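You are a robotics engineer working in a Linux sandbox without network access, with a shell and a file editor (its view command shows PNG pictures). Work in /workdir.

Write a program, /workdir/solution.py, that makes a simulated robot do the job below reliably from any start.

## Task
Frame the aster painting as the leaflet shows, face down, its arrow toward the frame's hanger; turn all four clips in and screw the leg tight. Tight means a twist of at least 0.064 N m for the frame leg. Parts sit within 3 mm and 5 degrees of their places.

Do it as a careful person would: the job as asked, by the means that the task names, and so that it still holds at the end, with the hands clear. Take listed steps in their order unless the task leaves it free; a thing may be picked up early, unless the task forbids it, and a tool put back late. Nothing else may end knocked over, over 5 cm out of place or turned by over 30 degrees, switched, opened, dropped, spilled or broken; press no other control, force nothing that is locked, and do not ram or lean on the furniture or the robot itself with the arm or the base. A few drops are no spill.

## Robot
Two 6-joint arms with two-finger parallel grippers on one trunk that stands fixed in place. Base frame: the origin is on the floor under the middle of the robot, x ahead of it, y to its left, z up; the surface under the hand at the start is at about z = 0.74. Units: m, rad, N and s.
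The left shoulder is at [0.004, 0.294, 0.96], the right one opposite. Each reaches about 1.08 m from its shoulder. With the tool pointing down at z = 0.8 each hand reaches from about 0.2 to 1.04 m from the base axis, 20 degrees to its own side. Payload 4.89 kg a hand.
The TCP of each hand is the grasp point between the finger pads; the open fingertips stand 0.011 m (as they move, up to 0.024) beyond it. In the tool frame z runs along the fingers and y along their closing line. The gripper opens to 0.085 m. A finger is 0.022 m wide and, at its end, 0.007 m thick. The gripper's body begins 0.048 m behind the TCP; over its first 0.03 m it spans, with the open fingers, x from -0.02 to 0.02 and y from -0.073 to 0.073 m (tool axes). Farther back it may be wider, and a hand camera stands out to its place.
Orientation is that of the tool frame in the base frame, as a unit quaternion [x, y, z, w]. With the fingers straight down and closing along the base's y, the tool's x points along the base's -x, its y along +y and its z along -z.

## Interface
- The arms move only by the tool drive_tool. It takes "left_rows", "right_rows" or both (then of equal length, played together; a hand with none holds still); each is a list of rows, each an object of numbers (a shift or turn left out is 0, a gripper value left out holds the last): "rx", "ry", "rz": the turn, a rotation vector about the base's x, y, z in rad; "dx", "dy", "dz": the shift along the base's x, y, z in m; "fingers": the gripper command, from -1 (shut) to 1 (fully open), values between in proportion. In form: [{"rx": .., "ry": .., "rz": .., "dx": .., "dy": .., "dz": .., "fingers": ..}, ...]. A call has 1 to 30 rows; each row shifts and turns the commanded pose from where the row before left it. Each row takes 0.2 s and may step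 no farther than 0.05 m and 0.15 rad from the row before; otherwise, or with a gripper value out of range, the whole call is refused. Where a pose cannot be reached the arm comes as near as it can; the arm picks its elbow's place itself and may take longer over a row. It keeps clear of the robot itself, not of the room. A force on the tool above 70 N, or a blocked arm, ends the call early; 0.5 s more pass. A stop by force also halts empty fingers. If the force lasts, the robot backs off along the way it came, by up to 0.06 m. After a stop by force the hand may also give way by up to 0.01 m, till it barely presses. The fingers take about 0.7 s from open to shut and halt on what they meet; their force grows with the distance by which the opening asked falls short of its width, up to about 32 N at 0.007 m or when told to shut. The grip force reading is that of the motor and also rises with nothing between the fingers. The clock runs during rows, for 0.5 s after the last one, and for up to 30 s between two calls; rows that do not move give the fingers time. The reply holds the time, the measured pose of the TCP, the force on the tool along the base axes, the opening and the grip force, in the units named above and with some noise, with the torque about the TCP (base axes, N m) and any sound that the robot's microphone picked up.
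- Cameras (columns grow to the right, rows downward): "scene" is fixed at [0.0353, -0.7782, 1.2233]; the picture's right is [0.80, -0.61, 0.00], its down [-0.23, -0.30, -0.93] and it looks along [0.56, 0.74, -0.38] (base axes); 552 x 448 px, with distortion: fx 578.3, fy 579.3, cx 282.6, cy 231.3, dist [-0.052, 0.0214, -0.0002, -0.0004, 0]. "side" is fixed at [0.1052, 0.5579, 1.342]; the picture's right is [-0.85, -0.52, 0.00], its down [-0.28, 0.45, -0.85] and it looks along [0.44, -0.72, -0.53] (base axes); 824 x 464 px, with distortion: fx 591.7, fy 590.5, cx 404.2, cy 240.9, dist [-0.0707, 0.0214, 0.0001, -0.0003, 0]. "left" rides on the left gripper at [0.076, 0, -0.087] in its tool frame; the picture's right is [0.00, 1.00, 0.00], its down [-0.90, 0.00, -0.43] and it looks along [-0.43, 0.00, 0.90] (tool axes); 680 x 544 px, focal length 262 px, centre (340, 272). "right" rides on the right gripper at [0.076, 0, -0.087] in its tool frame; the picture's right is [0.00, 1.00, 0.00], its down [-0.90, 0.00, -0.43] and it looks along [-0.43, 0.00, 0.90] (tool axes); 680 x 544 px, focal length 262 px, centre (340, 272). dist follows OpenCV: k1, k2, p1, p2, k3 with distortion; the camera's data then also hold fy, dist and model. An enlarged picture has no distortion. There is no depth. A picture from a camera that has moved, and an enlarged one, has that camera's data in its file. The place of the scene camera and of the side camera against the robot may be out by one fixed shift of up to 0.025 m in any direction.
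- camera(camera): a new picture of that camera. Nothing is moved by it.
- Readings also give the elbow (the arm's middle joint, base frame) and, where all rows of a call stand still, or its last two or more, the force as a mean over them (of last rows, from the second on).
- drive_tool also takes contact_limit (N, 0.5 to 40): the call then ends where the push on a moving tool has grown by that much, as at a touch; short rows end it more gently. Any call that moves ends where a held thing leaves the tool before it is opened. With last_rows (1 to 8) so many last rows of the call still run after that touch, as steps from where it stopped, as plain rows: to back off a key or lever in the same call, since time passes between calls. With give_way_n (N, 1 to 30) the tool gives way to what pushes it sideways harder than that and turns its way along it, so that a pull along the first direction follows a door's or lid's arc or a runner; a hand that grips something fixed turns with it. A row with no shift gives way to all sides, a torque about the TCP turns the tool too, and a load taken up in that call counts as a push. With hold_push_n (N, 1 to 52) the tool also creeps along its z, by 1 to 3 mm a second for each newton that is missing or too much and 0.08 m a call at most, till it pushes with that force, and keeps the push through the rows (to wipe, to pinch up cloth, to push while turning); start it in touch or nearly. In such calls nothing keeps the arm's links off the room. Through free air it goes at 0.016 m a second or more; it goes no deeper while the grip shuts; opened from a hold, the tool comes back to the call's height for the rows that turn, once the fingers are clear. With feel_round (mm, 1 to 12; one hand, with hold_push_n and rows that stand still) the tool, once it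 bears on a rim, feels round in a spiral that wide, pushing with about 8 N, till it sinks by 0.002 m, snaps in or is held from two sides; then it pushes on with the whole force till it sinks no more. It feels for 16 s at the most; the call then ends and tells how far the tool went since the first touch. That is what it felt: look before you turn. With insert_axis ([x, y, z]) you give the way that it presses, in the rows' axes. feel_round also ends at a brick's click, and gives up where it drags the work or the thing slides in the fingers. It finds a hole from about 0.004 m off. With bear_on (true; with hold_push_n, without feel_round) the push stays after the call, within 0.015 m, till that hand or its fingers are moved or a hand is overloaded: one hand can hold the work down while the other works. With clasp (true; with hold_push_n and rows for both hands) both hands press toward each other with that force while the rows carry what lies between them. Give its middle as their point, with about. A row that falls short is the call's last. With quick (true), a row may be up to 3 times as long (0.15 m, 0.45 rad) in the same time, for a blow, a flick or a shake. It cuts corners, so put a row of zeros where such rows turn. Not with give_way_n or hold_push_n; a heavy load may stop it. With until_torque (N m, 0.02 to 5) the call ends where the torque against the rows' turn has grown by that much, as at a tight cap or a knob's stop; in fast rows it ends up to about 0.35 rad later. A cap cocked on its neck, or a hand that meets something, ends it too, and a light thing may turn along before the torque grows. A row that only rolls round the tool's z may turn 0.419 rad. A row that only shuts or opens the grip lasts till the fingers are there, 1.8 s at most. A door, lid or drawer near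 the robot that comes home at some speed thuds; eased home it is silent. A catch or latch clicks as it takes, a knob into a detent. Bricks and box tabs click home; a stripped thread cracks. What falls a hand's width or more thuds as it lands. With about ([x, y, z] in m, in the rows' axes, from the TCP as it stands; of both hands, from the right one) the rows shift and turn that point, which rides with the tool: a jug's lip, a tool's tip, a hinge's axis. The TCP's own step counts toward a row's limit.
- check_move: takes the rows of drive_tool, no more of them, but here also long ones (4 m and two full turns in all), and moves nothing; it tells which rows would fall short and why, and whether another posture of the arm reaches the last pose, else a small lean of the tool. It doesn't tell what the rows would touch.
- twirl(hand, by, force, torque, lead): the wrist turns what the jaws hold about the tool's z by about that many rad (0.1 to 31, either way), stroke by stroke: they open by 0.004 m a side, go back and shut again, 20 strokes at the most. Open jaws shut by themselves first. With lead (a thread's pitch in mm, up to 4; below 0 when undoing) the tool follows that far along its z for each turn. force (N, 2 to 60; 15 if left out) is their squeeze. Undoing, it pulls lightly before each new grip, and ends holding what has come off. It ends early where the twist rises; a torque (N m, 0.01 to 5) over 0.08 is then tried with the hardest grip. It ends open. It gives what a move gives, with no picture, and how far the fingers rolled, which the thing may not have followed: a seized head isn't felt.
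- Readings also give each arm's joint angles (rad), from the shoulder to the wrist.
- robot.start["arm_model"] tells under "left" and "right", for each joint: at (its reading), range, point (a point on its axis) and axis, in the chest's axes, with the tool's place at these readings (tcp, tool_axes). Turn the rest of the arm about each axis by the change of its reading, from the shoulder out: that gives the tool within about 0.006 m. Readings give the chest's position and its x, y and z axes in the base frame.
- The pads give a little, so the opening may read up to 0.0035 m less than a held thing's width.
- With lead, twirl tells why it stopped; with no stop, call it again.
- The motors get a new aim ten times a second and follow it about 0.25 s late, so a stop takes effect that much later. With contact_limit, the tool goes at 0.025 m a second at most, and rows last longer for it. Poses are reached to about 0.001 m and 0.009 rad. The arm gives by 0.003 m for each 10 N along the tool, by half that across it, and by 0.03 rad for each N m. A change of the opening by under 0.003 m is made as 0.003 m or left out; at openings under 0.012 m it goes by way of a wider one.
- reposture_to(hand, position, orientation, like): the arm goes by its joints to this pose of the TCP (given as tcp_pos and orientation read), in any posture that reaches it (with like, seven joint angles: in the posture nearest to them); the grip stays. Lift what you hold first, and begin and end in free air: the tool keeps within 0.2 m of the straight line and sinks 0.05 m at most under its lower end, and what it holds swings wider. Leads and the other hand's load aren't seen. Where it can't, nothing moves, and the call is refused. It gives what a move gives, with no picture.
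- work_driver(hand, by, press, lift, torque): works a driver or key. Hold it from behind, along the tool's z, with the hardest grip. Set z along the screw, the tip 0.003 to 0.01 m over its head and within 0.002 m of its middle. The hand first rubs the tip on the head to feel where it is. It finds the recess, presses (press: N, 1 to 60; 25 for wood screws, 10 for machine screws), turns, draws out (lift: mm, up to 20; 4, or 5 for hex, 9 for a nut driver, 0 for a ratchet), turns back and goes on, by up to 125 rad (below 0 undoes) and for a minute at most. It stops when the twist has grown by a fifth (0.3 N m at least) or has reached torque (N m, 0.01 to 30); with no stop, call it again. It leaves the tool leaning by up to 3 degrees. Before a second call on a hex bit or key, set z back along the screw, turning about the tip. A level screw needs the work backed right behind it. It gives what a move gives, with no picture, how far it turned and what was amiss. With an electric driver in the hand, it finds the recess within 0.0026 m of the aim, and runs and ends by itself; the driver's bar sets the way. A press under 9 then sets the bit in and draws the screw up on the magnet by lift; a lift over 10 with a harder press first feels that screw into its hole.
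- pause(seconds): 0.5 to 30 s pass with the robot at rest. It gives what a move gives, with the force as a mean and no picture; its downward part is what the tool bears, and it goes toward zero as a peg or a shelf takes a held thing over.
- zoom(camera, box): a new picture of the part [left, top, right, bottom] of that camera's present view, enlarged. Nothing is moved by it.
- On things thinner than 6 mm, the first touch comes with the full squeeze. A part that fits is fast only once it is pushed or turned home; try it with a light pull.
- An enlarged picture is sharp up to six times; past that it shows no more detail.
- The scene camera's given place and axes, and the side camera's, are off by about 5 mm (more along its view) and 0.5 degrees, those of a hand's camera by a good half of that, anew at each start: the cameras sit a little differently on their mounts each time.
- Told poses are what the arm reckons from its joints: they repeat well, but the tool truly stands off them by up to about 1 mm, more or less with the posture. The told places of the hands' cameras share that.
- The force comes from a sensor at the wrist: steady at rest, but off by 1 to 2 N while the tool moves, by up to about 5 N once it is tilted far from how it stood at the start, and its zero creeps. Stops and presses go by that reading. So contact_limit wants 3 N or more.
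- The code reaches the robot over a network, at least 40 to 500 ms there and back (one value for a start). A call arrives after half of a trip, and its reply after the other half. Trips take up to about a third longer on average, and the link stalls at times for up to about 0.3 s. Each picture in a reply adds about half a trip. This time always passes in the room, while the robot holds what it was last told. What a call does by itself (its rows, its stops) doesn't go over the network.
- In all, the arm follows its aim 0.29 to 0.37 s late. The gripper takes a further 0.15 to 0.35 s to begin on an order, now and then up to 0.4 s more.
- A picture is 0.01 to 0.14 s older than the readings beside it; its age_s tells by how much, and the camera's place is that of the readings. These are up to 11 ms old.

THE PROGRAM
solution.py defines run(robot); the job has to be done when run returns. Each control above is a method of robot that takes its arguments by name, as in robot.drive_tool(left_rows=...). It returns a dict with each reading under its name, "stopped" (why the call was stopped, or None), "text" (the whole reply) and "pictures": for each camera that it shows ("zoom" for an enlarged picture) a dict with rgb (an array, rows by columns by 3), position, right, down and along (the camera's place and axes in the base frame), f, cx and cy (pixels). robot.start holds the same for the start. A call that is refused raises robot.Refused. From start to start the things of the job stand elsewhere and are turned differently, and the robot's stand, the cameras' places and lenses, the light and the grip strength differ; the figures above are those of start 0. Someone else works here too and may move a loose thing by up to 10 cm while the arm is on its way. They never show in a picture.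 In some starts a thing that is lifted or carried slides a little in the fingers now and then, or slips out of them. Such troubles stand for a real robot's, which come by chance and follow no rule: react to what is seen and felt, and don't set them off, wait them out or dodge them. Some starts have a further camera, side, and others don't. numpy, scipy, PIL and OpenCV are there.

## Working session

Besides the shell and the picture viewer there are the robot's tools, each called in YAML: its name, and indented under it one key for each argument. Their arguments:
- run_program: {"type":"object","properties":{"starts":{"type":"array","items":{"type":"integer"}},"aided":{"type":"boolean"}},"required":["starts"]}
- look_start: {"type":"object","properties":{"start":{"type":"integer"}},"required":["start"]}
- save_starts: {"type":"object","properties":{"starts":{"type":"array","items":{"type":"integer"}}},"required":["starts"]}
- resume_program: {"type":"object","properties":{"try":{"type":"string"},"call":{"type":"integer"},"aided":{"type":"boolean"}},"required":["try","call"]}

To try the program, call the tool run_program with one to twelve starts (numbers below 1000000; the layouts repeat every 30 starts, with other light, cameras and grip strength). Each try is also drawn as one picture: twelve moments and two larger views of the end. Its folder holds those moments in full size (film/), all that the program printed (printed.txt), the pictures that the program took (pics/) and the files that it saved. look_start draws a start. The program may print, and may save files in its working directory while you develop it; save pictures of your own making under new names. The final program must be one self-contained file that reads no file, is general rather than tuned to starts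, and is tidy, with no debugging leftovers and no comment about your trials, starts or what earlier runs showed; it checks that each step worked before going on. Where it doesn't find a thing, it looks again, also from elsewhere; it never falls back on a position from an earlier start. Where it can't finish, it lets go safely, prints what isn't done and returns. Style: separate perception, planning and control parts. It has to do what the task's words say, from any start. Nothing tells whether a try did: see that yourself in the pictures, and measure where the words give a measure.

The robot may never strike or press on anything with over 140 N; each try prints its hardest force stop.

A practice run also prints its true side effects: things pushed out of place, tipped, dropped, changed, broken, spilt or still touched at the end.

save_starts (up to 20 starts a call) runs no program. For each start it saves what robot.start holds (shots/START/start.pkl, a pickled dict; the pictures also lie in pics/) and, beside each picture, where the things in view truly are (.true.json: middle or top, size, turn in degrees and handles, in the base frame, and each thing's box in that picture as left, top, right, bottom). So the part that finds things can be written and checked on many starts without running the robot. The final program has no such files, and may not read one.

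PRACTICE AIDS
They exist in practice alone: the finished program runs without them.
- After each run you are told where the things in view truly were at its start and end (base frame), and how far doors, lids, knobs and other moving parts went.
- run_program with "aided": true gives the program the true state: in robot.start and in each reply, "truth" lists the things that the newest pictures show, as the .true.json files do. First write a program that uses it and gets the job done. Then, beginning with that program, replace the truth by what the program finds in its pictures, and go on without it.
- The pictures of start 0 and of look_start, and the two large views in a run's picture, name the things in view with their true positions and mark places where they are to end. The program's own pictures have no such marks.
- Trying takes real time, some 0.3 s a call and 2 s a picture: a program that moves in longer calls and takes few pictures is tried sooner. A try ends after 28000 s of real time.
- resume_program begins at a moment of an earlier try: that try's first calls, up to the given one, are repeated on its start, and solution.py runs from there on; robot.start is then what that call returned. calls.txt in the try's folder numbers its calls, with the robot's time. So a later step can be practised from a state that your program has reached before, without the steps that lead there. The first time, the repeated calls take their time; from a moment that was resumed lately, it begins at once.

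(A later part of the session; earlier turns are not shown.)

```bash
cd /workdir; cat src/00_head.py src/10_perception.py
```

```text
"""Frame the aster painting: lay in the four sheets, turn the clips in, screw the leg on.

The file has five parts: what is known of the kit and the gripper, perception,
planning, control, and the job that ties them together. Lengths are in metres,
angles in degrees unless a name says otherwise.
"""
from dataclasses import dataclass
from functools import partial

import cv2
import numpy as np
from scipy import ndimage
from scipy.optimize import least_squares
from scipy.spatial.transform import Rotation

# ---------------------------------------------------------------------------
# The kit, the gripper and basic geometry
# ---------------------------------------------------------------------------

X, Y, Z = np.eye(3)

BOARD_HEIGHT_GUESS = 0.748      # of the green drawing board; measured before the work begins
BOARD_COLOUR = np.array([116.0, 130.0, 100.0])

# The frame's own axes: x points away from the hanger, z = 0 is its rim.
FRAME_SIZE = np.array([0.142, 0.192])
FRAME_HEIGHT = 0.016
REBATE_SIZE = np.array([0.104, 0.154])
REBATE_DEPTH = 0.010

# A sheet's own axes are the frame's once it lies in it as the leaflet shows.
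SHEET_SIZE = np.array([0.102, 0.152])
THICKNESS = {"pane": 0.002, "mount": 0.002, "painting": 0.002, "backboard": 0.003}
STACK = tuple(THICKNESS)        # the leaflet's order, from the front of the frame to its back
SYMMETRIC = ("pane", "mount")   # these fit either way round
BOSS_RADIUS, BOSS_HEIGHT = 0.0085, 0.006

HOLDER_SIZE = np.array([0.0195, 0.07])      # the slotted blocks that the sheets stand in
BLOCK_SIZE = np.array([0.030, 0.030])       # the block that the leg stands on
STAND_HEIGHT = 0.012

SCREW_RADIUS = 0.003
FIN_REACH, FIN_HEIGHT = 0.014, 0.012        # a clip's grip: from its screw, over the rim
LEG_WIDTH, LEG_LENGTH, STUD_LENGTH = 0.015, 0.062, 0.005
LEG_PITCH = 0.8                             # mm a turn
LEG_TWIST = 0.12                            # N m; well over the 0.064 that counts as tight

FULL_OPENING = 0.085
CAMERA_IN_TOOL = np.array([0.076, 0.0, -0.087])


def turn(axis, degrees):
    return Rotation.from_rotvec(np.radians(degrees) * np.asarray(axis, float)).as_matrix()


def unit(vector):
    return vector / np.linalg.norm(vector, axis=-1, keepdims=True)


def sign(value):
    return 1.0 if value >= 0 else -1.0


def wrap(degrees, period=360.0):
    return (degrees + period / 2) % period - period / 2


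def heading(vector):
    return np.degrees(np.arctan2(vector[1], vector[0]))


def axes_from(x, z):
    """Right-handed axes with this z, and x as near to the given one as can be."""
    z = unit(np.asarray(z, float))
    y = unit(np.cross(z, x))
    return np.column_stack([np.cross(y, z), y, z])


def top_of(kind):
    """How high a sheet's upper face lies in the frame, over the rim."""
    return sum(THICKNESS[below] for below in STACK[:STACK.index(kind) + 1]) - REBATE_DEPTH


def fingertip(opening):
    """How far the fingertips stand beyond the TCP; they swing back as they open."""
    link, swing = 0.057, max(opening / 2 - 0.005, 0.0)
    return 0.0237 - link + np.sqrt(link ** 2 - swing ** 2)


@dataclass(frozen=True, eq=False)
class Pose:
    """A place and a set of axes (the columns)."""
    origin: np.ndarray
    axes: np.ndarray

    @staticmethod
    def level(origin, yaw=0.0):
        return Pose(np.asarray(origin, float), turn(Z, yaw))

    x = property(lambda self: self.axes[:, 0])
    y = property(lambda self: self.axes[:, 1])
    z = property(lambda self: self.axes[:, 2])

    def at(self, local):
        return self.origin + np.asarray(local, float) @ self.axes.T

    def local(self, points):
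        return (np.asarray(points, float) - self.origin) @ self.axes

    def moved_to(self, origin):
        return Pose(np.asarray(origin, float), self.axes)

    def shifted(self, shift):
        return self.moved_to(self.origin + shift)

    def turned(self, rotation, about=None):
        about = self.origin if about is None else about
        return Pose(about + rotation @ (self.origin - about), rotation @ self.axes)

    def carrying(self, other):
        """The pose that is `other` when told in this pose's axes."""
        return Pose(self.at(other.origin), self.axes @ other.axes)

    def relative(self, other):
        """`other` told in this pose's axes."""
        return Pose(self.local(other.origin), self.axes.T @ other.axes)

    def nudged(self, change):
        """Shifted and turned in its own axes by six numbers (m, rad)."""
        change = np.asarray(change, float)
        return self.carrying(Pose(change[:3], Rotation.from_rotvec(change[3:]).as_matrix()))

    def step_to(self, other):
        """The shift and the rotation vector (rad) that lead to another pose."""
        twist = Rotation.from_matrix(other.axes @ self.axes.T).as_rotvec()
        return other.origin - self.origin, twist


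# ---------------------------------------------------------------------------
# Perception
# ---------------------------------------------------------------------------

def balanced(rgb, gains):
    """A picture times its gains; overexposed wood gets back its red, and white stays white."""
    colours = (rgb * gains).astype(np.float32)
    red, green, blue = np.moveaxis(colours, -1, 0)
    np.maximum(red, green + 0.8 * (green - blue), out=red, where=rgb[..., 0] > 245)
    colours[rgb.min(-1) > 240] = 250 * gains.mean()
    return colours


class View:
    """A hand camera's picture, with the tool's pose and opening at that time.

    `mount` is the camera's error on its mount, as a nudge of its pose; `gains` even out
    its exposure and colour cast.
    """

    def __init__(self, picture, tool, opening, mount, gains):
        self.rgb = cv2.GaussianBlur(balanced(picture["rgb"], gains), (0, 0), 0.6)
        self.focal, self.centre = picture["f"], np.array([picture["cx"], picture["cy"]])
        self.tool, self.opening = tool, opening
        self.told = Pose(np.asarray(picture["position"], float),
                         np.column_stack([picture[k] for k in ("right", "down", "along")]))
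        self.camera = self.told.nudged(mount)

    def remounted(self, mount):
        self.camera = self.told.nudged(mount)
        return self

    def project(self, points, camera=None):
        seen = (camera or self.camera).local(points)
        return self.centre + self.focal * seen[..., :2] / np.maximum(seen[..., 2:], 1e-3)

    def behind_hand(self, points):
        """Which points the gripper itself may hide."""
        eye, far = self.tool.local(self.camera.origin), self.tool.local(points)
        hidden = np.zeros(far.shape[:-1], bool)
        for face in (0.014, 0.0, -0.014):
            share = (face - eye[0]) / np.minimum(far[..., 0] - eye[0], -1e-6)
            side = np.abs(eye[1] + share * (far[..., 1] - eye[1])) - self.opening / 2
            back = fingertip(self.opening) + 0.005 - (eye[2] + share * (far[..., 2] - eye[2]))
            thickness = 0.014 + np.maximum(back - 0.02, 0) * 1.5
            finger = (back > 0) & (side > -0.005) & (side < thickness)
            hidden |= (share < 1) & (finger | (back > 0.048))
        return hidden

    def colours_at(self, pixels):
        """Colours at these pixels, NaN outside the picture."""
        spots = np.moveaxis(pixels[..., ::-1] - 0.5, -1, 0)
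        return np.stack([ndimage.map_coordinates(self.rgb[..., k], spots, order=1, cval=np.nan)
                         for k in range(3)], -1)

    def colours(self, points):
        """Colours at these points, NaN where they are out of sight."""
        colours = self.colours_at(self.project(points))
        colours[self.behind_hand(points)] = np.nan
        return colours


def woodiness(colours):
    red, _, blue = np.moveaxis(colours, -1, 0)
    return (red - blue) / (red + blue + 20)


def greenness(colours):
    red, green, blue = np.moveaxis(colours, -1, 0)
    return (2 * green - red - blue) / (2 * green + red + blue + 20)


def is_wood(colours):
    return woodiness(colours) > 0.22


def is_green(colours):
    return greenness(colours) > 0.035


def is_bare_board(colours):
    """Which colours are green and no redder than most green ones, as wood behind the pane is."""
    green = is_green(colours)
    redness = (colours[..., 0] - colours[..., 1]) / (colours[..., 0] + colours[..., 1] + 20)
    return green & (redness < np.median(redness[green]) + 0.04) if green.any() else green


def is_red(colours):
    red, green, blue = np.moveaxis(colours, -1, 0)
    return (red - green > 0.16 * (red + green)) & (green - blue < 0.5 * (red - green))


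def is_violet(colours):
    _, green, blue = np.moveaxis(colours, -1, 0)
    return blue > 1.05 * green + 3


def is_odd(colours):
    """Which colours differ in hue from the most common one."""
    hue = colours / (colours.sum(-1, keepdims=True) + 20)
    return np.abs(hue - np.nanmedian(hue.reshape(-1, 3), 0)).sum(-1) > 0.09


def is_seen(colours):
    return np.isfinite(colours[..., 0])


def share(test, colours):
    """The share of the seen colours that pass the test."""
    return test(colours).sum() / max(is_seen(colours).sum(), 1)


def grid(pose, size, step):
    """Points on a rectangle in the pose's x-y plane; rows run along x."""
    x, y = (np.arange(-n, n + 1) * step for n in np.round(np.array(size) / 2 / step))
    return pose.at(np.stack(np.broadcast_arrays(x[:, None], y[None, :], 0.0), -1))


def vote(views, points, test):
    """For each point: in how many views it passes the test, and in how many it is seen."""
    samples = [view.colours(points) for view in views]
    return sum(test(c).astype(int) for c in samples), sum(is_seen(c).astype(int) for c in samples)


def within(pose, size, points):
    return np.all(np.abs(pose.local(points)[..., :2]) <= np.array(size) / 2, -1)


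def stencil(outer, inner, yaw, step):
    """An averaging kernel over a turned rectangle, less an inner one."""
    span = np.hypot(*outer)
    cells, middle = grid(Pose.level([0, 0, 0]), (span, span), step), Pose.level([0, 0, 0], yaw)
    kernel = within(middle, outer, cells)
    if inner is not None:
        kernel &= ~within(middle, inner, cells)
    return kernel / kernel.sum()


def average(image, kernel):
    return cv2.filter2D(image.astype(np.float32), -1, kernel.astype(np.float32),
                        borderType=cv2.BORDER_CONSTANT)


def best_matches(score, yaws, plane, points, least, apart):
    """Level poses at the peaks of score(yaw), a map over a plane's grid points; the best first."""
    best, best_yaw = np.full(points.shape[:2], -np.inf), np.zeros(points.shape[:2])
    for yaw in yaws:
        scores = score(yaw)
        best_yaw[scores > best] = yaw
        best = np.maximum(best, scores)
    poses = []
    while best.max() > least:
        peak = np.unravel_index(best.argmax(), best.shape)
        poses.append(Pose.level(points[peak], heading(plane.x) + best_yaw[peak]))
        best[np.linalg.norm(points - points[peak], axis=-1) < apart] = -np.inf
    return poses


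def rectangle(size):
    """The four sides of a rectangle, anticlockwise, as pairs of points."""
    corners = np.array([[1, -1, 0], [1, 1, 0], [-1, 1, 0], [-1, -1, 0]]) * np.append(size, 0) / 2
    return np.stack([corners, np.roll(corners, -1, 0)], 1)


def trace_edges(view, sides, outward, reach, contrast, floor):
    """The strongest edge within reach of each stretch of these sides.

    Returns the side's number and the edge's pixel for each stretch that has one,
    and for each side how many of its stretches are in sight.
    """
    shares = np.linspace(0.06, 0.94, 20)[:, None, None] + np.linspace(-0.02, 0.02, 5)[None, :, None]
    numbers, marks, in_sight = [], [], []
    for number, ((start, end), out) in enumerate(zip(sides, outward)):
        points = start + shares * (end - start)
        pixels = view.project(points)
        along = unit(view.project(end) - view.project(start))
        across = np.array([along[1], -along[0]])
        across *= np.sign((view.project(start + 0.001 * out) - view.project(start)) @ across) or 1
        span = reach * view.focal / view.camera.local((start + end) / 2)[2] + 2
        offsets = np.arange(-span, span + 0.25, 0.5)
        profile = view.colours_at(pixels[:, :, None] + offsets[:, None] * across).mean(1)
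        strength = contrast(profile[:, :-4], profile[:, 4:])
        usable = np.isfinite(strength).all(1) & ~view.behind_hand(points).any(1)
        in_sight.append(usable.sum())
        for pixel, row in zip(pixels[usable, 2], strength[usable]):
            peak = row.argmax()
            if 0 < peak < len(row) - 1 and row[peak] > floor:
                before, top, after = row[peak - 1:peak + 2]
                fine = 0.5 * (before - after) / min(before - 2 * top + after, -1e-9)
                numbers.append(number)
                marks.append(pixel + (offsets[peak + 2] + 0.5 * fine) * across)
    return np.array(numbers, int), np.reshape(marks, (-1, 2)), np.array(in_sight)


def fit_outline(views, outline, spread, reaches, contrast, floor):
    """Fit numbers, all 0 at first, so that an outline lies on the pictures' edges.

    outline(numbers, view) gives the sides, their outward directions and the camera;
    `spread` is how far each number is likely to be off. Returns the numbers and, for
    each side, the share of it that lies on an edge (NaN if it is out of sight).
    """
    def misses(numbers, traces):
        parts = []
        for view, (which, marks, _) in zip(views, traces):
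            sides, _, camera = outline(numbers, view)
            ends = view.project(sides, camera)[which]
            along, offset = unit(ends[:, 1] - ends[:, 0]), marks - ends[:, 0]
            scale = camera.local(sides.mean(1))[which, 2] / view.focal
            parts.append((along[:, 0] * offset[:, 1] - along[:, 1] * offset[:, 0]) * scale)
        return np.concatenate(parts)

    def softened(numbers, traces, noise):
        error = misses(numbers, traces) / noise
        return np.concatenate([np.sign(error) * np.sqrt(np.log1p(error ** 2)), numbers / spread])

    spread = np.asarray(spread, float)
    numbers = np.zeros(len(spread))
    for reach in reaches:
        traces = []
        for view in views:
            sides, outward, camera = outline(numbers, view)
            as_seen = view.camera.carrying(camera.relative(Pose(np.zeros(3), np.eye(3))))
            traces.append(trace_edges(view, as_seen.at(sides), outward, reach, contrast, floor))
        numbers = least_squares(softened, numbers, x_scale=spread, args=(traces, reach / 4),
                                max_nfev=25).x
    in_sight = sum(trace[2] for trace in traces)
    hits = np.concatenate([trace[0] for trace in traces])[np.abs(misses(numbers, traces)) < 0.0012]
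    on_edge = np.bincount(hits, minlength=len(in_sight))
    return numbers, on_edge / np.where(in_sight > 4, in_sight, np.nan)


def borne_out(support, least):
    """Whether a rectangle's sides that are in sight fix its pose and all lie on edges."""
    seen = np.isfinite(support)
    return seen[0::2].any() and seen[1::2].any() and support[seen].min() > least


def wood_ends(inner, outer):
    step = inner - outer
    return (step[..., 0] - step[..., 1]) / (inner + outer)[..., :2].mean((1, 2))[:, None]


def colour_changes(inner, outer):
    return np.abs(inner - outer).mean(-1) / (inner + outer).mean((1, 2))[:, None]


def slid(pose, numbers):
    """A pose after a shift along its x and y and a turn about its z."""
    return pose.nudged([numbers[0], numbers[1], 0, 0, 0, numbers[2]])


def outline_of(pose, size):
    sides = rectangle(size)
    return pose.at(sides), unit(sides.mean(1)) @ pose.axes.T


def fit_wooden_top(view, guess, size, reaches=(0.008, 0.003, 0.0015), least=0.4):
    """The pose of a level wooden rectangle near the guess, or None if it isn't there.

    Its size may give a little, as bright wood looks larger than it is.
    """
    def outline(numbers, view):
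        return *outline_of(slid(guess, numbers), size + numbers[3]), view.camera

    spread = (0.01, 0.01, 0.1, 0.0006)
    numbers, support = fit_outline([view], outline, spread, reaches, wood_ends, 0.02)
    return slid(guess, numbers) if borne_out(support, least) else None


def find_ring(view, plane, size, radius):
    """The middle of the clearest circle of this radius in a patch of a plane, and its contrast."""
    step = radius / 20
    points = grid(plane, np.array(size) + 2.4 * radius, step)
    colours = np.log(view.colours(points) + 10)
    slopes = np.nan_to_num(np.stack(np.gradient(colours, axis=(0, 1))))
    score = np.zeros(points.shape[:2])
    for angle in np.radians(np.arange(0, 360, 10)):
        way = np.array([np.cos(angle), np.sin(angle)])
        across = np.sqrt(np.abs(np.tensordot(way, slopes, 1)).mean(-1))
        score += ndimage.shift(across, -20 * way, order=1) / 36
    best = np.unravel_index(ndimage.gaussian_filter(score, 0.8).argmax(), score.shape)
    return points[best], score[best] / max(np.median(score), 1e-6)


def board_gains(view):
    """The gains that give the board, the greenest thing on the table, its true colour."""
    colours = view.colours(grid(Pose.level([0.42, 0, BOARD_HEIGHT_GUESS]), (0.5, 1.0), 0.005))
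    colours = colours[is_seen(colours)]
    green = greenness(colours)
    return BOARD_COLOUR / np.median(colours[green > np.percentile(green, 75)], 0)


# --- the frame

def spot_frame(views, rim_height):
    """Search the table for a ring of wood with the green board round it."""
    step = 0.003
    table = Pose.level([0.5, 0, rim_height])
    points = grid(table, (0.7, 1.2), step)
    (wood, seen), (green, _) = vote(views, points, is_wood), vote(views, points, is_green)
    wood, green = wood / np.maximum(seen, 1), green / np.maximum(seen, 1)

    def score(yaw):
        return (average(wood, stencil(FRAME_SIZE, REBATE_SIZE, yaw, step))
                + average(green - wood, stencil(FRAME_SIZE + 0.024, FRAME_SIZE, yaw, step)))

    found = best_matches(score, range(-90, 90, 3), table, points, least=1.2, apart=0.2)
    return found[0] if found else None


def spot_board(views, height):
    """The middle of the green board's top, y along its length, or None."""
    points = grid(Pose.level([0.5, 0, height]), (0.8, 1.4), 0.004)
    green, seen = vote(views, points, is_green)
    labels, count = ndimage.label(ndimage.binary_opening(green > seen / 3, iterations=2))
    if count == 0:
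        return None
    largest = labels == np.bincount(labels[labels > 0]).argmax()
    middle, size, angle = cv2.minAreaRect(points[largest][:, :2].astype(np.float32))
    return Pose.level([*middle, height], wrap(angle + (90 if size[0] > size[1] else 0), 180))


def calibrate(views, frame, height_known):
    """The camera's error on its mount and the frame's pose, from views all round it."""
    def placed(numbers):
        return slid(frame, numbers).shifted(numbers[3] * Z)

    def outline(numbers, view):
        return *outline_of(placed(numbers), FRAME_SIZE), view.told.nudged(numbers[4:])

    spread = (0.01, 0.01, 0.1, 1e-5 if height_known else 0.02) + (0.004,) * 3 + (0.008,) * 3
    numbers, support = fit_outline(views, outline, spread, (0.012, 0.004, 0.0015, 0.001),
                                   wood_ends, 0.02)
    return (numbers[4:], placed(numbers)) if borne_out(support, 0.5) else None


def facing_from_hanger(view, frame):
    """The frame's pose with its x away from the hanger, or None if no hanger shows."""
    bare = [share(is_wood, view.colours(grid(frame.shifted(side * 0.065 * frame.x),
                                             (0.004, 0.036), 0.001))) for side in (-1, 1)]
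    if abs(bare[0] - bare[1]) < 0.4:
        return None
    return frame if bare[0] < bare[1] else frame.turned(turn(Z, 180))


@dataclass(frozen=True, eq=False)
class Clip:
    """A turn clip in the frame's axes: its screw, and the way that it points."""
    screw: np.ndarray
    pointing: float

    @property
    def inward(self):
        across = np.argmax(np.abs(self.screw[:2]) - REBATE_SIZE / 2)
        return heading(-sign(self.screw[across]) * np.eye(3)[across])

    @property
    def to_go(self):
        return wrap(self.inward - self.pointing)


def find_clips(view, frame):
    """The turn clips in sight: dark bars with a bright screw head at one end, on the rim."""
    step = 0.0004
    points = grid(frame.shifted(0.0015 * Z), FRAME_SIZE, step)
    spots = frame.local(points)[..., :2]
    colours = view.colours(points)
    red, _, blue = np.moveaxis(colours, -1, 0)
    on_rim = ((np.abs(spots) - REBATE_SIZE / 2).max(-1) > 0.003) & np.isfinite(red)
    if on_rim.sum() < 1000:
        return []
    wood = np.median(red[on_rim])
    red, blue = np.nan_to_num(red / wood, nan=1.0), np.nan_to_num(blue / wood)
    radii = np.linalg.norm(grid(Pose.level([0, 0, 0]), (0.01, 0.01), step), axis=-1)
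    head, plate = radii < SCREW_RADIUS - 0.0004, np.abs(radii - SCREW_RADIUS - 0.001) < 0.0005
    metal = np.clip((0.3 - red + blue) / 0.15, 0, 1) * (red < 0.75) * ~is_green(colours)
    headness = average(blue, head / head.sum()) - average(red, plate / plate.sum())
    headness[~on_rim | (average(metal, plate / plate.sum()) < 0.2)] = -np.inf
    clips = []
    while headness.max() > -0.15 and len(clips) < 4:
        screw = spots.reshape(-1, 2)[headness.argmax()]
        distance = np.linalg.norm(spots - screw, axis=-1)
        headness[distance < 0.03] = -np.inf
        near = (distance > 0.009) & (distance < 0.019)
        ways, weights = unit(spots[near] - screw), metal[near]
        way = max(ways[::10], key=lambda way: weights[ways @ way > 0.96].sum())
        for _ in range(3):
            way = unit((weights * (ways @ way > 0.9)) @ ways + 1e-9 * way)
        if weights[ways @ way > 0.98].mean() > 0.5:
            clips.append(Clip(np.append(screw, 0), heading(way)))
    return clips


def find_boss(view, frame):
    """The middle of the boss's top on a backboard that lies in the frame, or None."""
    top = frame.shifted((top_of("backboard") + BOSS_HEIGHT) * Z)
    middle, contrast = find_ring(view, top, (0.07, 0.03), BOSS_RADIUS)
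    return middle if contrast > 1.6 else None


# --- the sheets and their stands

def find_stands(views, board, frame):
    """The tops of the holders and of the leg's block: wood that hides the board in every view."""
    step = 0.0015
    points = grid(board, (0.6, 1.0), step)
    bare = vote(views, points, is_bare_board)[0] > 0
    wood = vote(views, points, is_wood)[0] > 0
    islands = ndimage.binary_fill_holes(bare) & ~bare
    covered = ndimage.binary_closing(islands & wood, np.ones((5, 5)))
    covered &= ~within(frame, FRAME_SIZE + 0.01, points)

    def blobs(size, yaws, least):
        def score(yaw):
            return (average(covered, stencil(size + 0.002, None, yaw, step))
                    - average(covered, stencil(size + 0.016, size + 0.006, yaw, step)))

        return best_matches(score, yaws, board, points + STAND_HEIGHT * Z, least, apart=0.06)

    return blobs(HOLDER_SIZE, range(-90, 90, 2), 0.5), blobs(BLOCK_SIZE, range(-45, 45, 3), 0.7)


def fit_standing(view, holder):
    """The sheet in a holder, x up and z toward the camera, or None if none stands there."""
    foot = holder.origin - STAND_HEIGHT * Z
    toward = holder.x * sign(holder.local(view.camera.origin)[0])
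    upright = Pose(foot + SHEET_SIZE[0] / 2 * Z, axes_from(Z, toward))

    def placed(numbers, shift):
        return upright.shifted((shift + numbers[0]) * upright.y).turned(
            turn(upright.y, np.degrees(numbers[1])), foot)

    def fit_from(shift):
        def outline(numbers, view):
            sides, outward = outline_of(placed(numbers, shift), SHEET_SIZE + [0, numbers[2]])
            return sides[[0, 1, 3]], outward[[0, 1, 3]], view.camera

        numbers, support = fit_outline([view], outline, (0.01, 0.03, 0.002), (0.006, 0.003, 0.002),
                                       colour_changes, 0.015)
        return np.nansum(support), placed(numbers, shift)

    support, sheet = max(map(fit_from, (0.0, -0.01, 0.01, -0.02, 0.02)), key=lambda fit: fit[0])
    return sheet if support > 1.3 else None


def fit_fallen(views, holder):
    """The upper face of a sheet that lies with a long edge on a holder, x uphill, or None."""
    def fit_from(side, overlap):
        corner = holder.at([-side * HOLDER_SIZE[0] / 2, 0, 0.002])
        uphill = unit(side * (SHEET_SIZE[0] - overlap) * holder.x + STAND_HEIGHT * Z)
        guess = Pose(corner + (overlap - SHEET_SIZE[0] / 2) * uphill,
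                     axes_from(uphill, Z - uphill[2] * uphill))

        def outline(numbers, view):
            return *outline_of(guess.nudged(numbers), SHEET_SIZE), view.camera

        numbers, support = fit_outline(views, outline, (0.01, 0.01, 0.004, 0.01, 0.04, 0.05),
                                       (0.008, 0.004, 0.002), colour_changes, 0.015)
        return np.nansum(support), guess.nudged(numbers)

    fits = [fit_from(side, overlap) for side in (-1, 1) for overlap in np.arange(4) * 0.01 + 0.005]
    support, face = max(fits, key=lambda fit: fit[0])
    return face if support > 2.5 else None


def read_face(view, face):
    """What sheet this face (z toward the camera) belongs to, and the sheet's own pose.

    The pose is None for the backboard's blank side, which tells nothing of the boss.
    """
    points = grid(face, SHEET_SIZE - 0.014, 0.001)
    colours = view.colours(points)
    x, y = np.moveaxis(face.local(points)[..., :2], -1, 0)
    ends, window = np.abs(y) > 0.061, (np.abs(x) < 0.028) & (np.abs(y) > 0.036) & (np.abs(y) < 0.05)

    def posed(x_sign, z_sign):
        return Pose(face.origin, axes_from(sign(x_sign) * face.x, z_sign * face.z))

    if share(is_wood, colours[ends | window]) > 0.6:
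        odd = ndimage.binary_closing(is_odd(colours), iterations=2)
        labels, _ = ndimage.label(ndimage.binary_opening(odd, iterations=2))
        for label, box in enumerate(ndimage.find_objects(labels), 1):
            blob = labels == label
            if blob.sum() > 60 and np.abs(y[box]).max() < 0.02:
                return "backboard", posed(x[blob].mean(), 1)
        return "backboard", None
    if share(is_green, colours[window]) > 0.5:
        return "pane" if share(is_green, colours[ends]) > 0.5 else "mount", face
    red, violet = is_red(colours), is_violet(colours)
    if red.sum() > max(violet.sum(), 200):
        widths = red.sum(1)
        rows = np.flatnonzero(widths)
        head = x[widths > 0.7 * widths.max(), 0].mean() - x[rows, 0].mean()
        return "painting", posed(-head, 1)
    if violet.sum() > 200:
        return "painting", posed(-x[violet].mean(), -1)
    return None, None
```

```bash
cd /workdir; cat src/20_planning.py src/30_control.py
```

```text
# ---------------------------------------------------------------------------
# Planning: where the tool has to be
# ---------------------------------------------------------------------------

GRIP_DEPTH = 0.046          # how much of a sheet, or of the leg, lies between the fingers
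LEAST_DEPTH = 0.020         # a sheet that has slid out further is gripped anew
GRIP_PLAY = 0.022           # how much wider than a thing the fingers open round it
BOSS_BERTH = 0.025          # how far beside its boss the backboard is gripped
ENTRY_YAW = 32              # a sheet enters the rebate askew, so that its ends clear the rim
LEAN = 60                   # the slope at which the fingers open to lower it
LOWERING_OPENING = 0.020
OVERHANG = 0.014            # of a fallen sheet over its holder: room for a finger under its edge
FIN_OPENING = 0.016         # of the fingers round a clip's fin
LEG_REACH = LEG_LENGTH + STUD_LENGTH + fingertip(LEG_WIDTH) - GRIP_DEPTH    # from TCP to stud tip
LOOK_HEIGHT = 0.22          # of the camera over the frame
HEADROOM = GRIP_DEPTH       # under a carried thing: it may slide that far and still be held
CLEAR_HEIGHT = 0.16         # of the TCP over the board: the fingers pass over all that stands

# Where a sheet's height in the frame is felt: two opposite corners, then the others.
SEAT_PROBES = np.array([[1, 1, 0], [-1, -1, 0], [1, -1, 0], [-1, 1, 0]]) * [0.036, 0.058, 0]


def downward(camera_side):
    """Tool axes with the fingers straight down and the camera on this side."""
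    return axes_from(camera_side, -Z)


def either_way(direction, preferred):
    return direction * sign(direction @ preferred)


def eye_at(eye, axes):
    """The tool's pose that puts its camera at the eye."""
    return Pose(eye - axes @ CAMERA_IN_TOOL, axes)


def over_frame(frame, camera_side, shift=(0.0, 0.0), height=LOOK_HEIGHT):
    """A pose from which the camera sees the whole rim, and none of the frame's outer walls."""
    return eye_at(frame.at([*shift, height]) + 0.03 * camera_side, downward(camera_side))


def calibration_tour(frame, easy):
    """Poses that show the frame with the camera turned, tilted, near and far."""
    along, across = either_way(frame.y, easy), either_way(frame.x, easy)
    tilted = turn(np.cross(Z, across), -20) @ downward(across)
    return [over_frame(frame, -along, (0.03, 0), 0.33),
            over_frame(frame, -along, (-0.04, 0)),
            eye_at(frame.at([0, 0, LOOK_HEIGHT]) + 0.02 * across, tilted),
            over_frame(frame, along, (-0.04, 0), 0.33),
            over_frame(frame, along, (0.04, 0))]


def survey_tour(board, easy, stagger):
    """Poses that show one end of the board from before, above and behind what stands on it."""
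    outward, before = either_way(board.y, easy), either_way(board.x, -X)
    end = board.origin + (0.24 + stagger) * outward + 0.31 * Z
    return [eye_at(end + 0.16 * before, downward(before)),
            eye_at(end + 0.01 * before, downward(outward)),
            eye_at(end - 0.13 * before, downward(outward))]


def facing_holder(holder, easy, from_behind=False):
    """A pose that shows a face of the sheet in a holder."""
    before, along = either_way(holder.x, -X), either_way(holder.y, easy)
    if from_behind:
        return eye_at(holder.origin - 0.08 * before + 0.02 * along + 0.29 * Z, downward(along))
    return eye_at(holder.origin + 0.09 * before + 0.28 * Z, downward(before))


def over_stand(stand, camera_side):
    return eye_at(stand.origin + 0.26 * Z, downward(camera_side))


def upright_in(holder, sheet, symmetric, frame):
    """A sheet's pose once the fingers have set it upright in its holder's slot.

    One that fits either way round is given the axes that spare the hand a half turn.
    """
    x, z = sign(sheet.x[2]) * Z, either_way(holder.x, sheet.z)
    if symmetric:
        x, z = -Z, either_way(holder.x, frame.x)
    along = holder.local(sheet.origin)[1]
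    return Pose(holder.at([0, along, SHEET_SIZE[0] / 2 - STAND_HEIGHT]), axes_from(x, z))


def sheet_grip(kind, sheet, camera_side, clips):
    """The tool's pose in a standing sheet's own axes: on its upper edge, from above."""
    top = sign(sheet.x[2])
    beside = 0.0
    if kind == "backboard":
        in_the_way = [clip.screw[1] for clip in clips if top * clip.screw[0] > REBATE_SIZE[0] / 2]
        beside = -sign(sum(in_the_way)) * BOSS_BERTH
    return Pose(np.array([top * (SHEET_SIZE[0] / 2 + fingertip(0) - GRIP_DEPTH), beside, 0]),
                axes_from(sign(camera_side @ sheet.y) * Y, -top * X))


class LayDown:
    """The tool's poses for laying a sheet, held by a long edge, into the rebate.

    The sheet is stood in the rebate, leant over with its foot against the wall, and
    let down on the lower finger like a lid.
    """

    def __init__(self, kind, grip, frame):
        self.grip, self.frame = grip, frame
        self.thickness = THICKNESS[kind]
        self.floor = top_of(kind) - self.thickness
        self.ground = -FRAME_HEIGHT if kind == STACK[0] else self.floor     # under it when askew
        self.afloat = 0.7 * self.floor      # a foot at this height is between the walls, and free
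        self.top = sign(grip.origin[0])

    @property
    def depth(self):
        return SHEET_SIZE[0] / 2 + fingertip(0) - abs(self.grip.origin[0])

    @property
    def reach(self):
        """From the TCP to the sheet's foot."""
        return SHEET_SIZE[0] / 2 + abs(self.grip.origin[0])

    def slide(self, by):
        """Take note that the sheet has slid this far out of the fingers."""
        self.grip = self.grip.shifted(self.top * by * X)

    def holding(self, foot, slope):
        axes = turn(Y, -self.top * slope)
        sheet = Pose(foot + self.top * SHEET_SIZE[0] / 2 * axes[:, 0], axes)
        return self.frame.carrying(sheet).carrying(self.grip)

    def upright(self, foot_height, yaw=0.0):
        return self.holding(foot_height * Z, 90).turned(turn(Z, yaw), self.frame.origin)

    def leaning_over(self):
        slope = np.radians(LEAN)
        to_wall = REBATE_SIZE[0] / 2 - self.thickness / 2 * np.sin(slope) - 0.0005
        return [self.holding([-self.top * to_wall * part, 0,
                              self.floor + 0.001 + self.thickness / 2 * np.cos(slope) * part],
                             90 - (90 - LEAN) * part) for part in np.linspace(0.1, 1, 10)]

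    def lowering(self):
        """With the fingers open: down the arc, a push toward the wall, and away."""
        held = self.frame.relative(self.holding(np.zeros(3), LEAN))
        pad_normal = turn(Y, -self.top * LEAN)[:, 2]

        def bearing(slope, depth):
            run = (REBATE_SIZE[0] / 2 - self.thickness * np.sin(slope)
                   - SHEET_SIZE[0] * np.cos(slope))
            edge = np.array([-self.top * run, held.origin[1],
                             self.floor + SHEET_SIZE[0] * np.sin(slope)])
            return self.frame.carrying(held.moved_to(
                edge + pad_normal * LOWERING_OPENING / 2
                - held.z * (fingertip(LOWERING_OPENING) - depth)))

        last_depth, lean = 0.011, np.radians(LEAN)
        edge_height = 0.003 + 0.007 * np.cos(lean) + last_depth * np.sin(lean)
        slopes = np.linspace(lean - 0.1, np.arcsin((edge_height - self.floor) / SHEET_SIZE[0]), 12)
        arc = [bearing(*step) for step in zip(slopes, np.linspace(self.depth, last_depth, 12))]
        away = self.top * self.frame.x
        millimetres = (-2, -4, -5, -5, *range(-4, 18, 2))
        return arc + [arc[-1].shifted(0.001 * mm * away) for mm in millimetres]


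def drawing_over(face, holder):
    """Where to press on a fallen sheet, and the shift that makes it overhang its holder."""
    across = either_way(holder.x, face.x)
    edge = face.at([SHEET_SIZE[0] / 2, 0, 0])
    overhang = (edge - holder.origin) @ across - HOLDER_SIZE[0] / 2
    return edge - 0.019 * face.x, (OVERHANG - overhang) * across


def pinching(face, gripping, opening, board):
    """The tool's poses before and round a fallen sheet's overhanging edge, one finger under it.

    `gripping` gives the place along the edge and the camera's side.
    """
    edge = face.at([SHEET_SIZE[0] / 2, face.local(gripping.origin)[1], 0])
    level = unit(face.x * [1, 1, 0])
    finger, _, pad_normal = (turn(np.cross(level, Z), LEAN) @ axes_from(level, Z)).T
    tip = np.append(edge[:2], board.origin[2] + 0.005) - 0.007 * level
    pose = Pose(tip + opening / 2 * pad_normal + fingertip(opening) * finger,
                axes_from(either_way(face.y, gripping.x), -finger))
    return pose.shifted(0.011 * level), pose


def slide_off_rim(heights):
    """Where to press on a sheet that has these heights at the probes, and which way to push it."""
    slope = np.array(heights) @ np.sign(SEAT_PROBES) / 2
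    uphill = np.sign(slope) * (np.abs(slope) > max(0.6 * np.abs(slope).max(), 0.001))
    return uphill * SEAT_PROBES[0], -max(0.004, 0.6 * max(heights)) * uphill


def clip_swing(frame, clip, easy):
    """The tool's poses that take a clip by its fin and swing it in."""
    screw = frame.at(clip.screw)
    pointing = frame.axes @ turn(Z, clip.pointing)[:, 0]
    camera_side = pointing * sign(turn(Z, clip.to_go / 2) @ pointing @ easy)
    grip = Pose(screw + FIN_REACH * pointing + (0.0045 + fingertip(0)) * Z, downward(camera_side))
    return [grip.turned(turn(Z, angle), screw) for angle in np.linspace(0, clip.to_go, 13)]


def holding_leg(stud_tip):
    return Pose(stud_tip + LEG_REACH * Z, downward(-X))


def carrying_height(start, end, standing, board):
    """How high a held thing's foot must pass between two places, over all that stands near by."""
    way = np.linspace(start, end, 12)
    near = [height for place, size, height in standing
            if np.any(np.all(np.abs(place.local(way)[:, :2]) < size, -1))]
    return board.origin[2] + max(near, default=FRAME_HEIGHT + FIN_HEIGHT) + HEADROOM


# ---------------------------------------------------------------------------
# Control
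# ---------------------------------------------------------------------------

class Failed(Exception):
    """A step can't be done."""


class Slipped(Exception):
    """The held thing has left the fingers."""


class Hand:
    """One arm with its gripper and camera."""

    def __init__(self, robot, name):
        self.robot, self.name = robot, name
        self.side = 1.0 if name == "left" else -1.0
        self.easy = unit(-X + 0.7 * self.side * Y)      # the camera's side with the wrist mid-range
        self.mount, self.gains = np.zeros(6), None      # of its camera
        self.board_height = BOARD_HEIGHT_GUESS          # as this arm feels it
        self.held_width = self.taken_at = None
        self.read(robot.start)

    def read(self, reply):
        self.reply = reply
        self.pose = Pose(np.array(self.reading("tcp_pos"), float),
                         Rotation.from_quat(self.reading("orientation")).as_matrix())
        self.opening = self.reading("finger_gap")

    def reading(self, name):
        return self.reply[f"{self.name}_{name}"]

    def drive(self, rows, **options):
        """Play rows; returns why they were cut short, or None."""
        for first in range(0, len(rows), 30):
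            batch = {f"{self.name}_rows": rows[first:first + 30]}
            self.read(self.robot.drive_tool(**batch, **options))
            stopped = self.reply["stopped"]
            gone = "held thing" in (stopped or "")
            if self.held_width and (gone or self.opening < self.held_width / 4):
                self.held_width = None
                raise Slipped("what it held has left the fingers")
            if stopped:
                return stopped
        return None

    def follow(self, poses, step=0.04, opening=None, **options):
        """Go through the poses in straight lines, at most `step` a row."""
        rows, here = [], self.pose
        for pose in poses:
            shift, twist = here.step_to(pose)
            count = int(max(np.linalg.norm(shift) / step, np.linalg.norm(twist) / 0.14)) + 1
            row = (np.append(shift, twist) / count).tolist()
            rows += [dict(zip(("dx", "dy", "dz", "rx", "ry", "rz"), row)) for _ in range(count)]
            here = pose
        if opening is not None:
            rows[0]["fingers"] = 2 * opening / FULL_OPENING - 1
        return self.drive(rows + [{}], **options)

    def is_at(self, pose, tolerance):
        shift, twist = self.pose.step_to(pose)
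        return np.linalg.norm(shift) < tolerance and np.linalg.norm(twist) < 0.01 + 8 * tolerance

    def move(self, pose, via=(), step=0.04, opening=None, tolerance=0.003):
        """Go to a pose through free air, and make sure of it."""
        for _ in range(3):
            stopped = self.follow([*via, pose], step, opening)
            if stopped and "held thing" not in stopped:
                raise Failed(f"the {self.name} hand was stopped: {stopped}")
            if self.is_at(pose, tolerance):
                return
            via = ()
        if not self.is_at(pose, max(tolerance, 0.003)):
            raise Failed(f"the {self.name} hand can't reach {pose.origin.round(3)}")

    def travel(self, pose, height, step=0.04, opening=None, tolerance=0.003):
        """Go to a pose, crossing no lower than this height and never winding the wrist round."""
        rest = downward(self.easy)
        ends = [Rotation.from_matrix(p.axes @ rest.T).as_rotvec() for p in (self.pose, pose)]
        start, end = (p.origin + max(height - p.origin[2], 0) * Z for p in (self.pose, pose))
        via = [Pose(start + (end - start) * part,
                    Rotation.from_rotvec(ends[0] + (ends[1] - ends[0]) * part).as_matrix() @ rest)
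               for part in (0.0, 0.5, 1.0)]
        self.move(pose, via, step, opening, tolerance)

    def feel(self, pose, step=0.0015, force=4):
        """Go slowly toward a pose; tells whether something firm was met on the way."""
        for _ in range(5):
            before = self.pose
            if self.follow([pose], step, contact_limit=force) is None:
                return False
            if self.is_at(before, 0.0008):
                break
            step = min(step, 0.001)
        return True

    def height_under(self, point, camera_side, lowest, highest):
        """The height of what lies under a point, felt with the shut fingertips, or None."""
        def tips_at(height):
            return Pose(np.append(point[:2], height + fingertip(0)), downward(camera_side))

        self.travel(tips_at(highest), highest + fingertip(0) + 0.01, opening=0.0)
        if not self.feel(tips_at(lowest)):
            return None
        return self.pose.origin[2] - fingertip(0)

    def drag(self, poses, step=0.004):
        """Press on what the fingertips touch, and take it along."""
        self.follow([self.pose] * 4 + list(poses), step, hold_push_n=4)

    def rise(self, by, step=0.04):
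        self.move(self.pose.shifted(by * Z), step=step)

    def open(self, opening):
        self.held_width = None
        self.drive([{"fingers": 2 * opening / FULL_OPENING - 1}])

    def grip(self, width):
        """Shut the fingers; tells whether they hold something about that wide."""
        self.open(0.0)
        if not width / 4 < self.opening < width + 0.003:
            return False
        self.held_width, self.taken_at = self.opening, self.pose
        return True

    def grip_deeper(self, by):
        """Let a standing sheet lean between the fingers, and take it again further down."""
        width, taken_at = self.held_width, self.taken_at
        self.open(width + 0.012)
        self.follow([self.pose.shifted(by * self.pose.z)], step=0.005)
        if not self.grip(width):
            raise Slipped("the sheet is not between the fingers")
        self.taken_at = taken_at

    def look(self):
        picture = self.robot.camera(camera=self.name)["pictures"][self.name]
        view = partial(View, picture, self.pose, self.opening, self.mount)
        if self.gains is None:
            self.gains = board_gains(view(np.ones(3)))
        return view(self.gains)

    def screw_in(self, torque, lead):
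        """Turn what is between the fingers by up to six turns; tells whether it took the torque."""
        self.held_width = None
        for _ in range(3):
            self.read(self.robot.twirl(hand=self.name, by=4 * np.pi, force=15, lead=lead,
                                       torque=torque))
            if "torque asked for" in self.reply["text"]:
                return True
        return False

    def turn_on(self, degrees):
        """Grip and turn on slowly about the tool's z; at a firm stop the fingers slip."""
        self.open(0.0)
        angles = np.linspace(0, degrees, 8)
        self.follow([self.pose.turned(turn(self.pose.z, angle)) for angle in angles])
```

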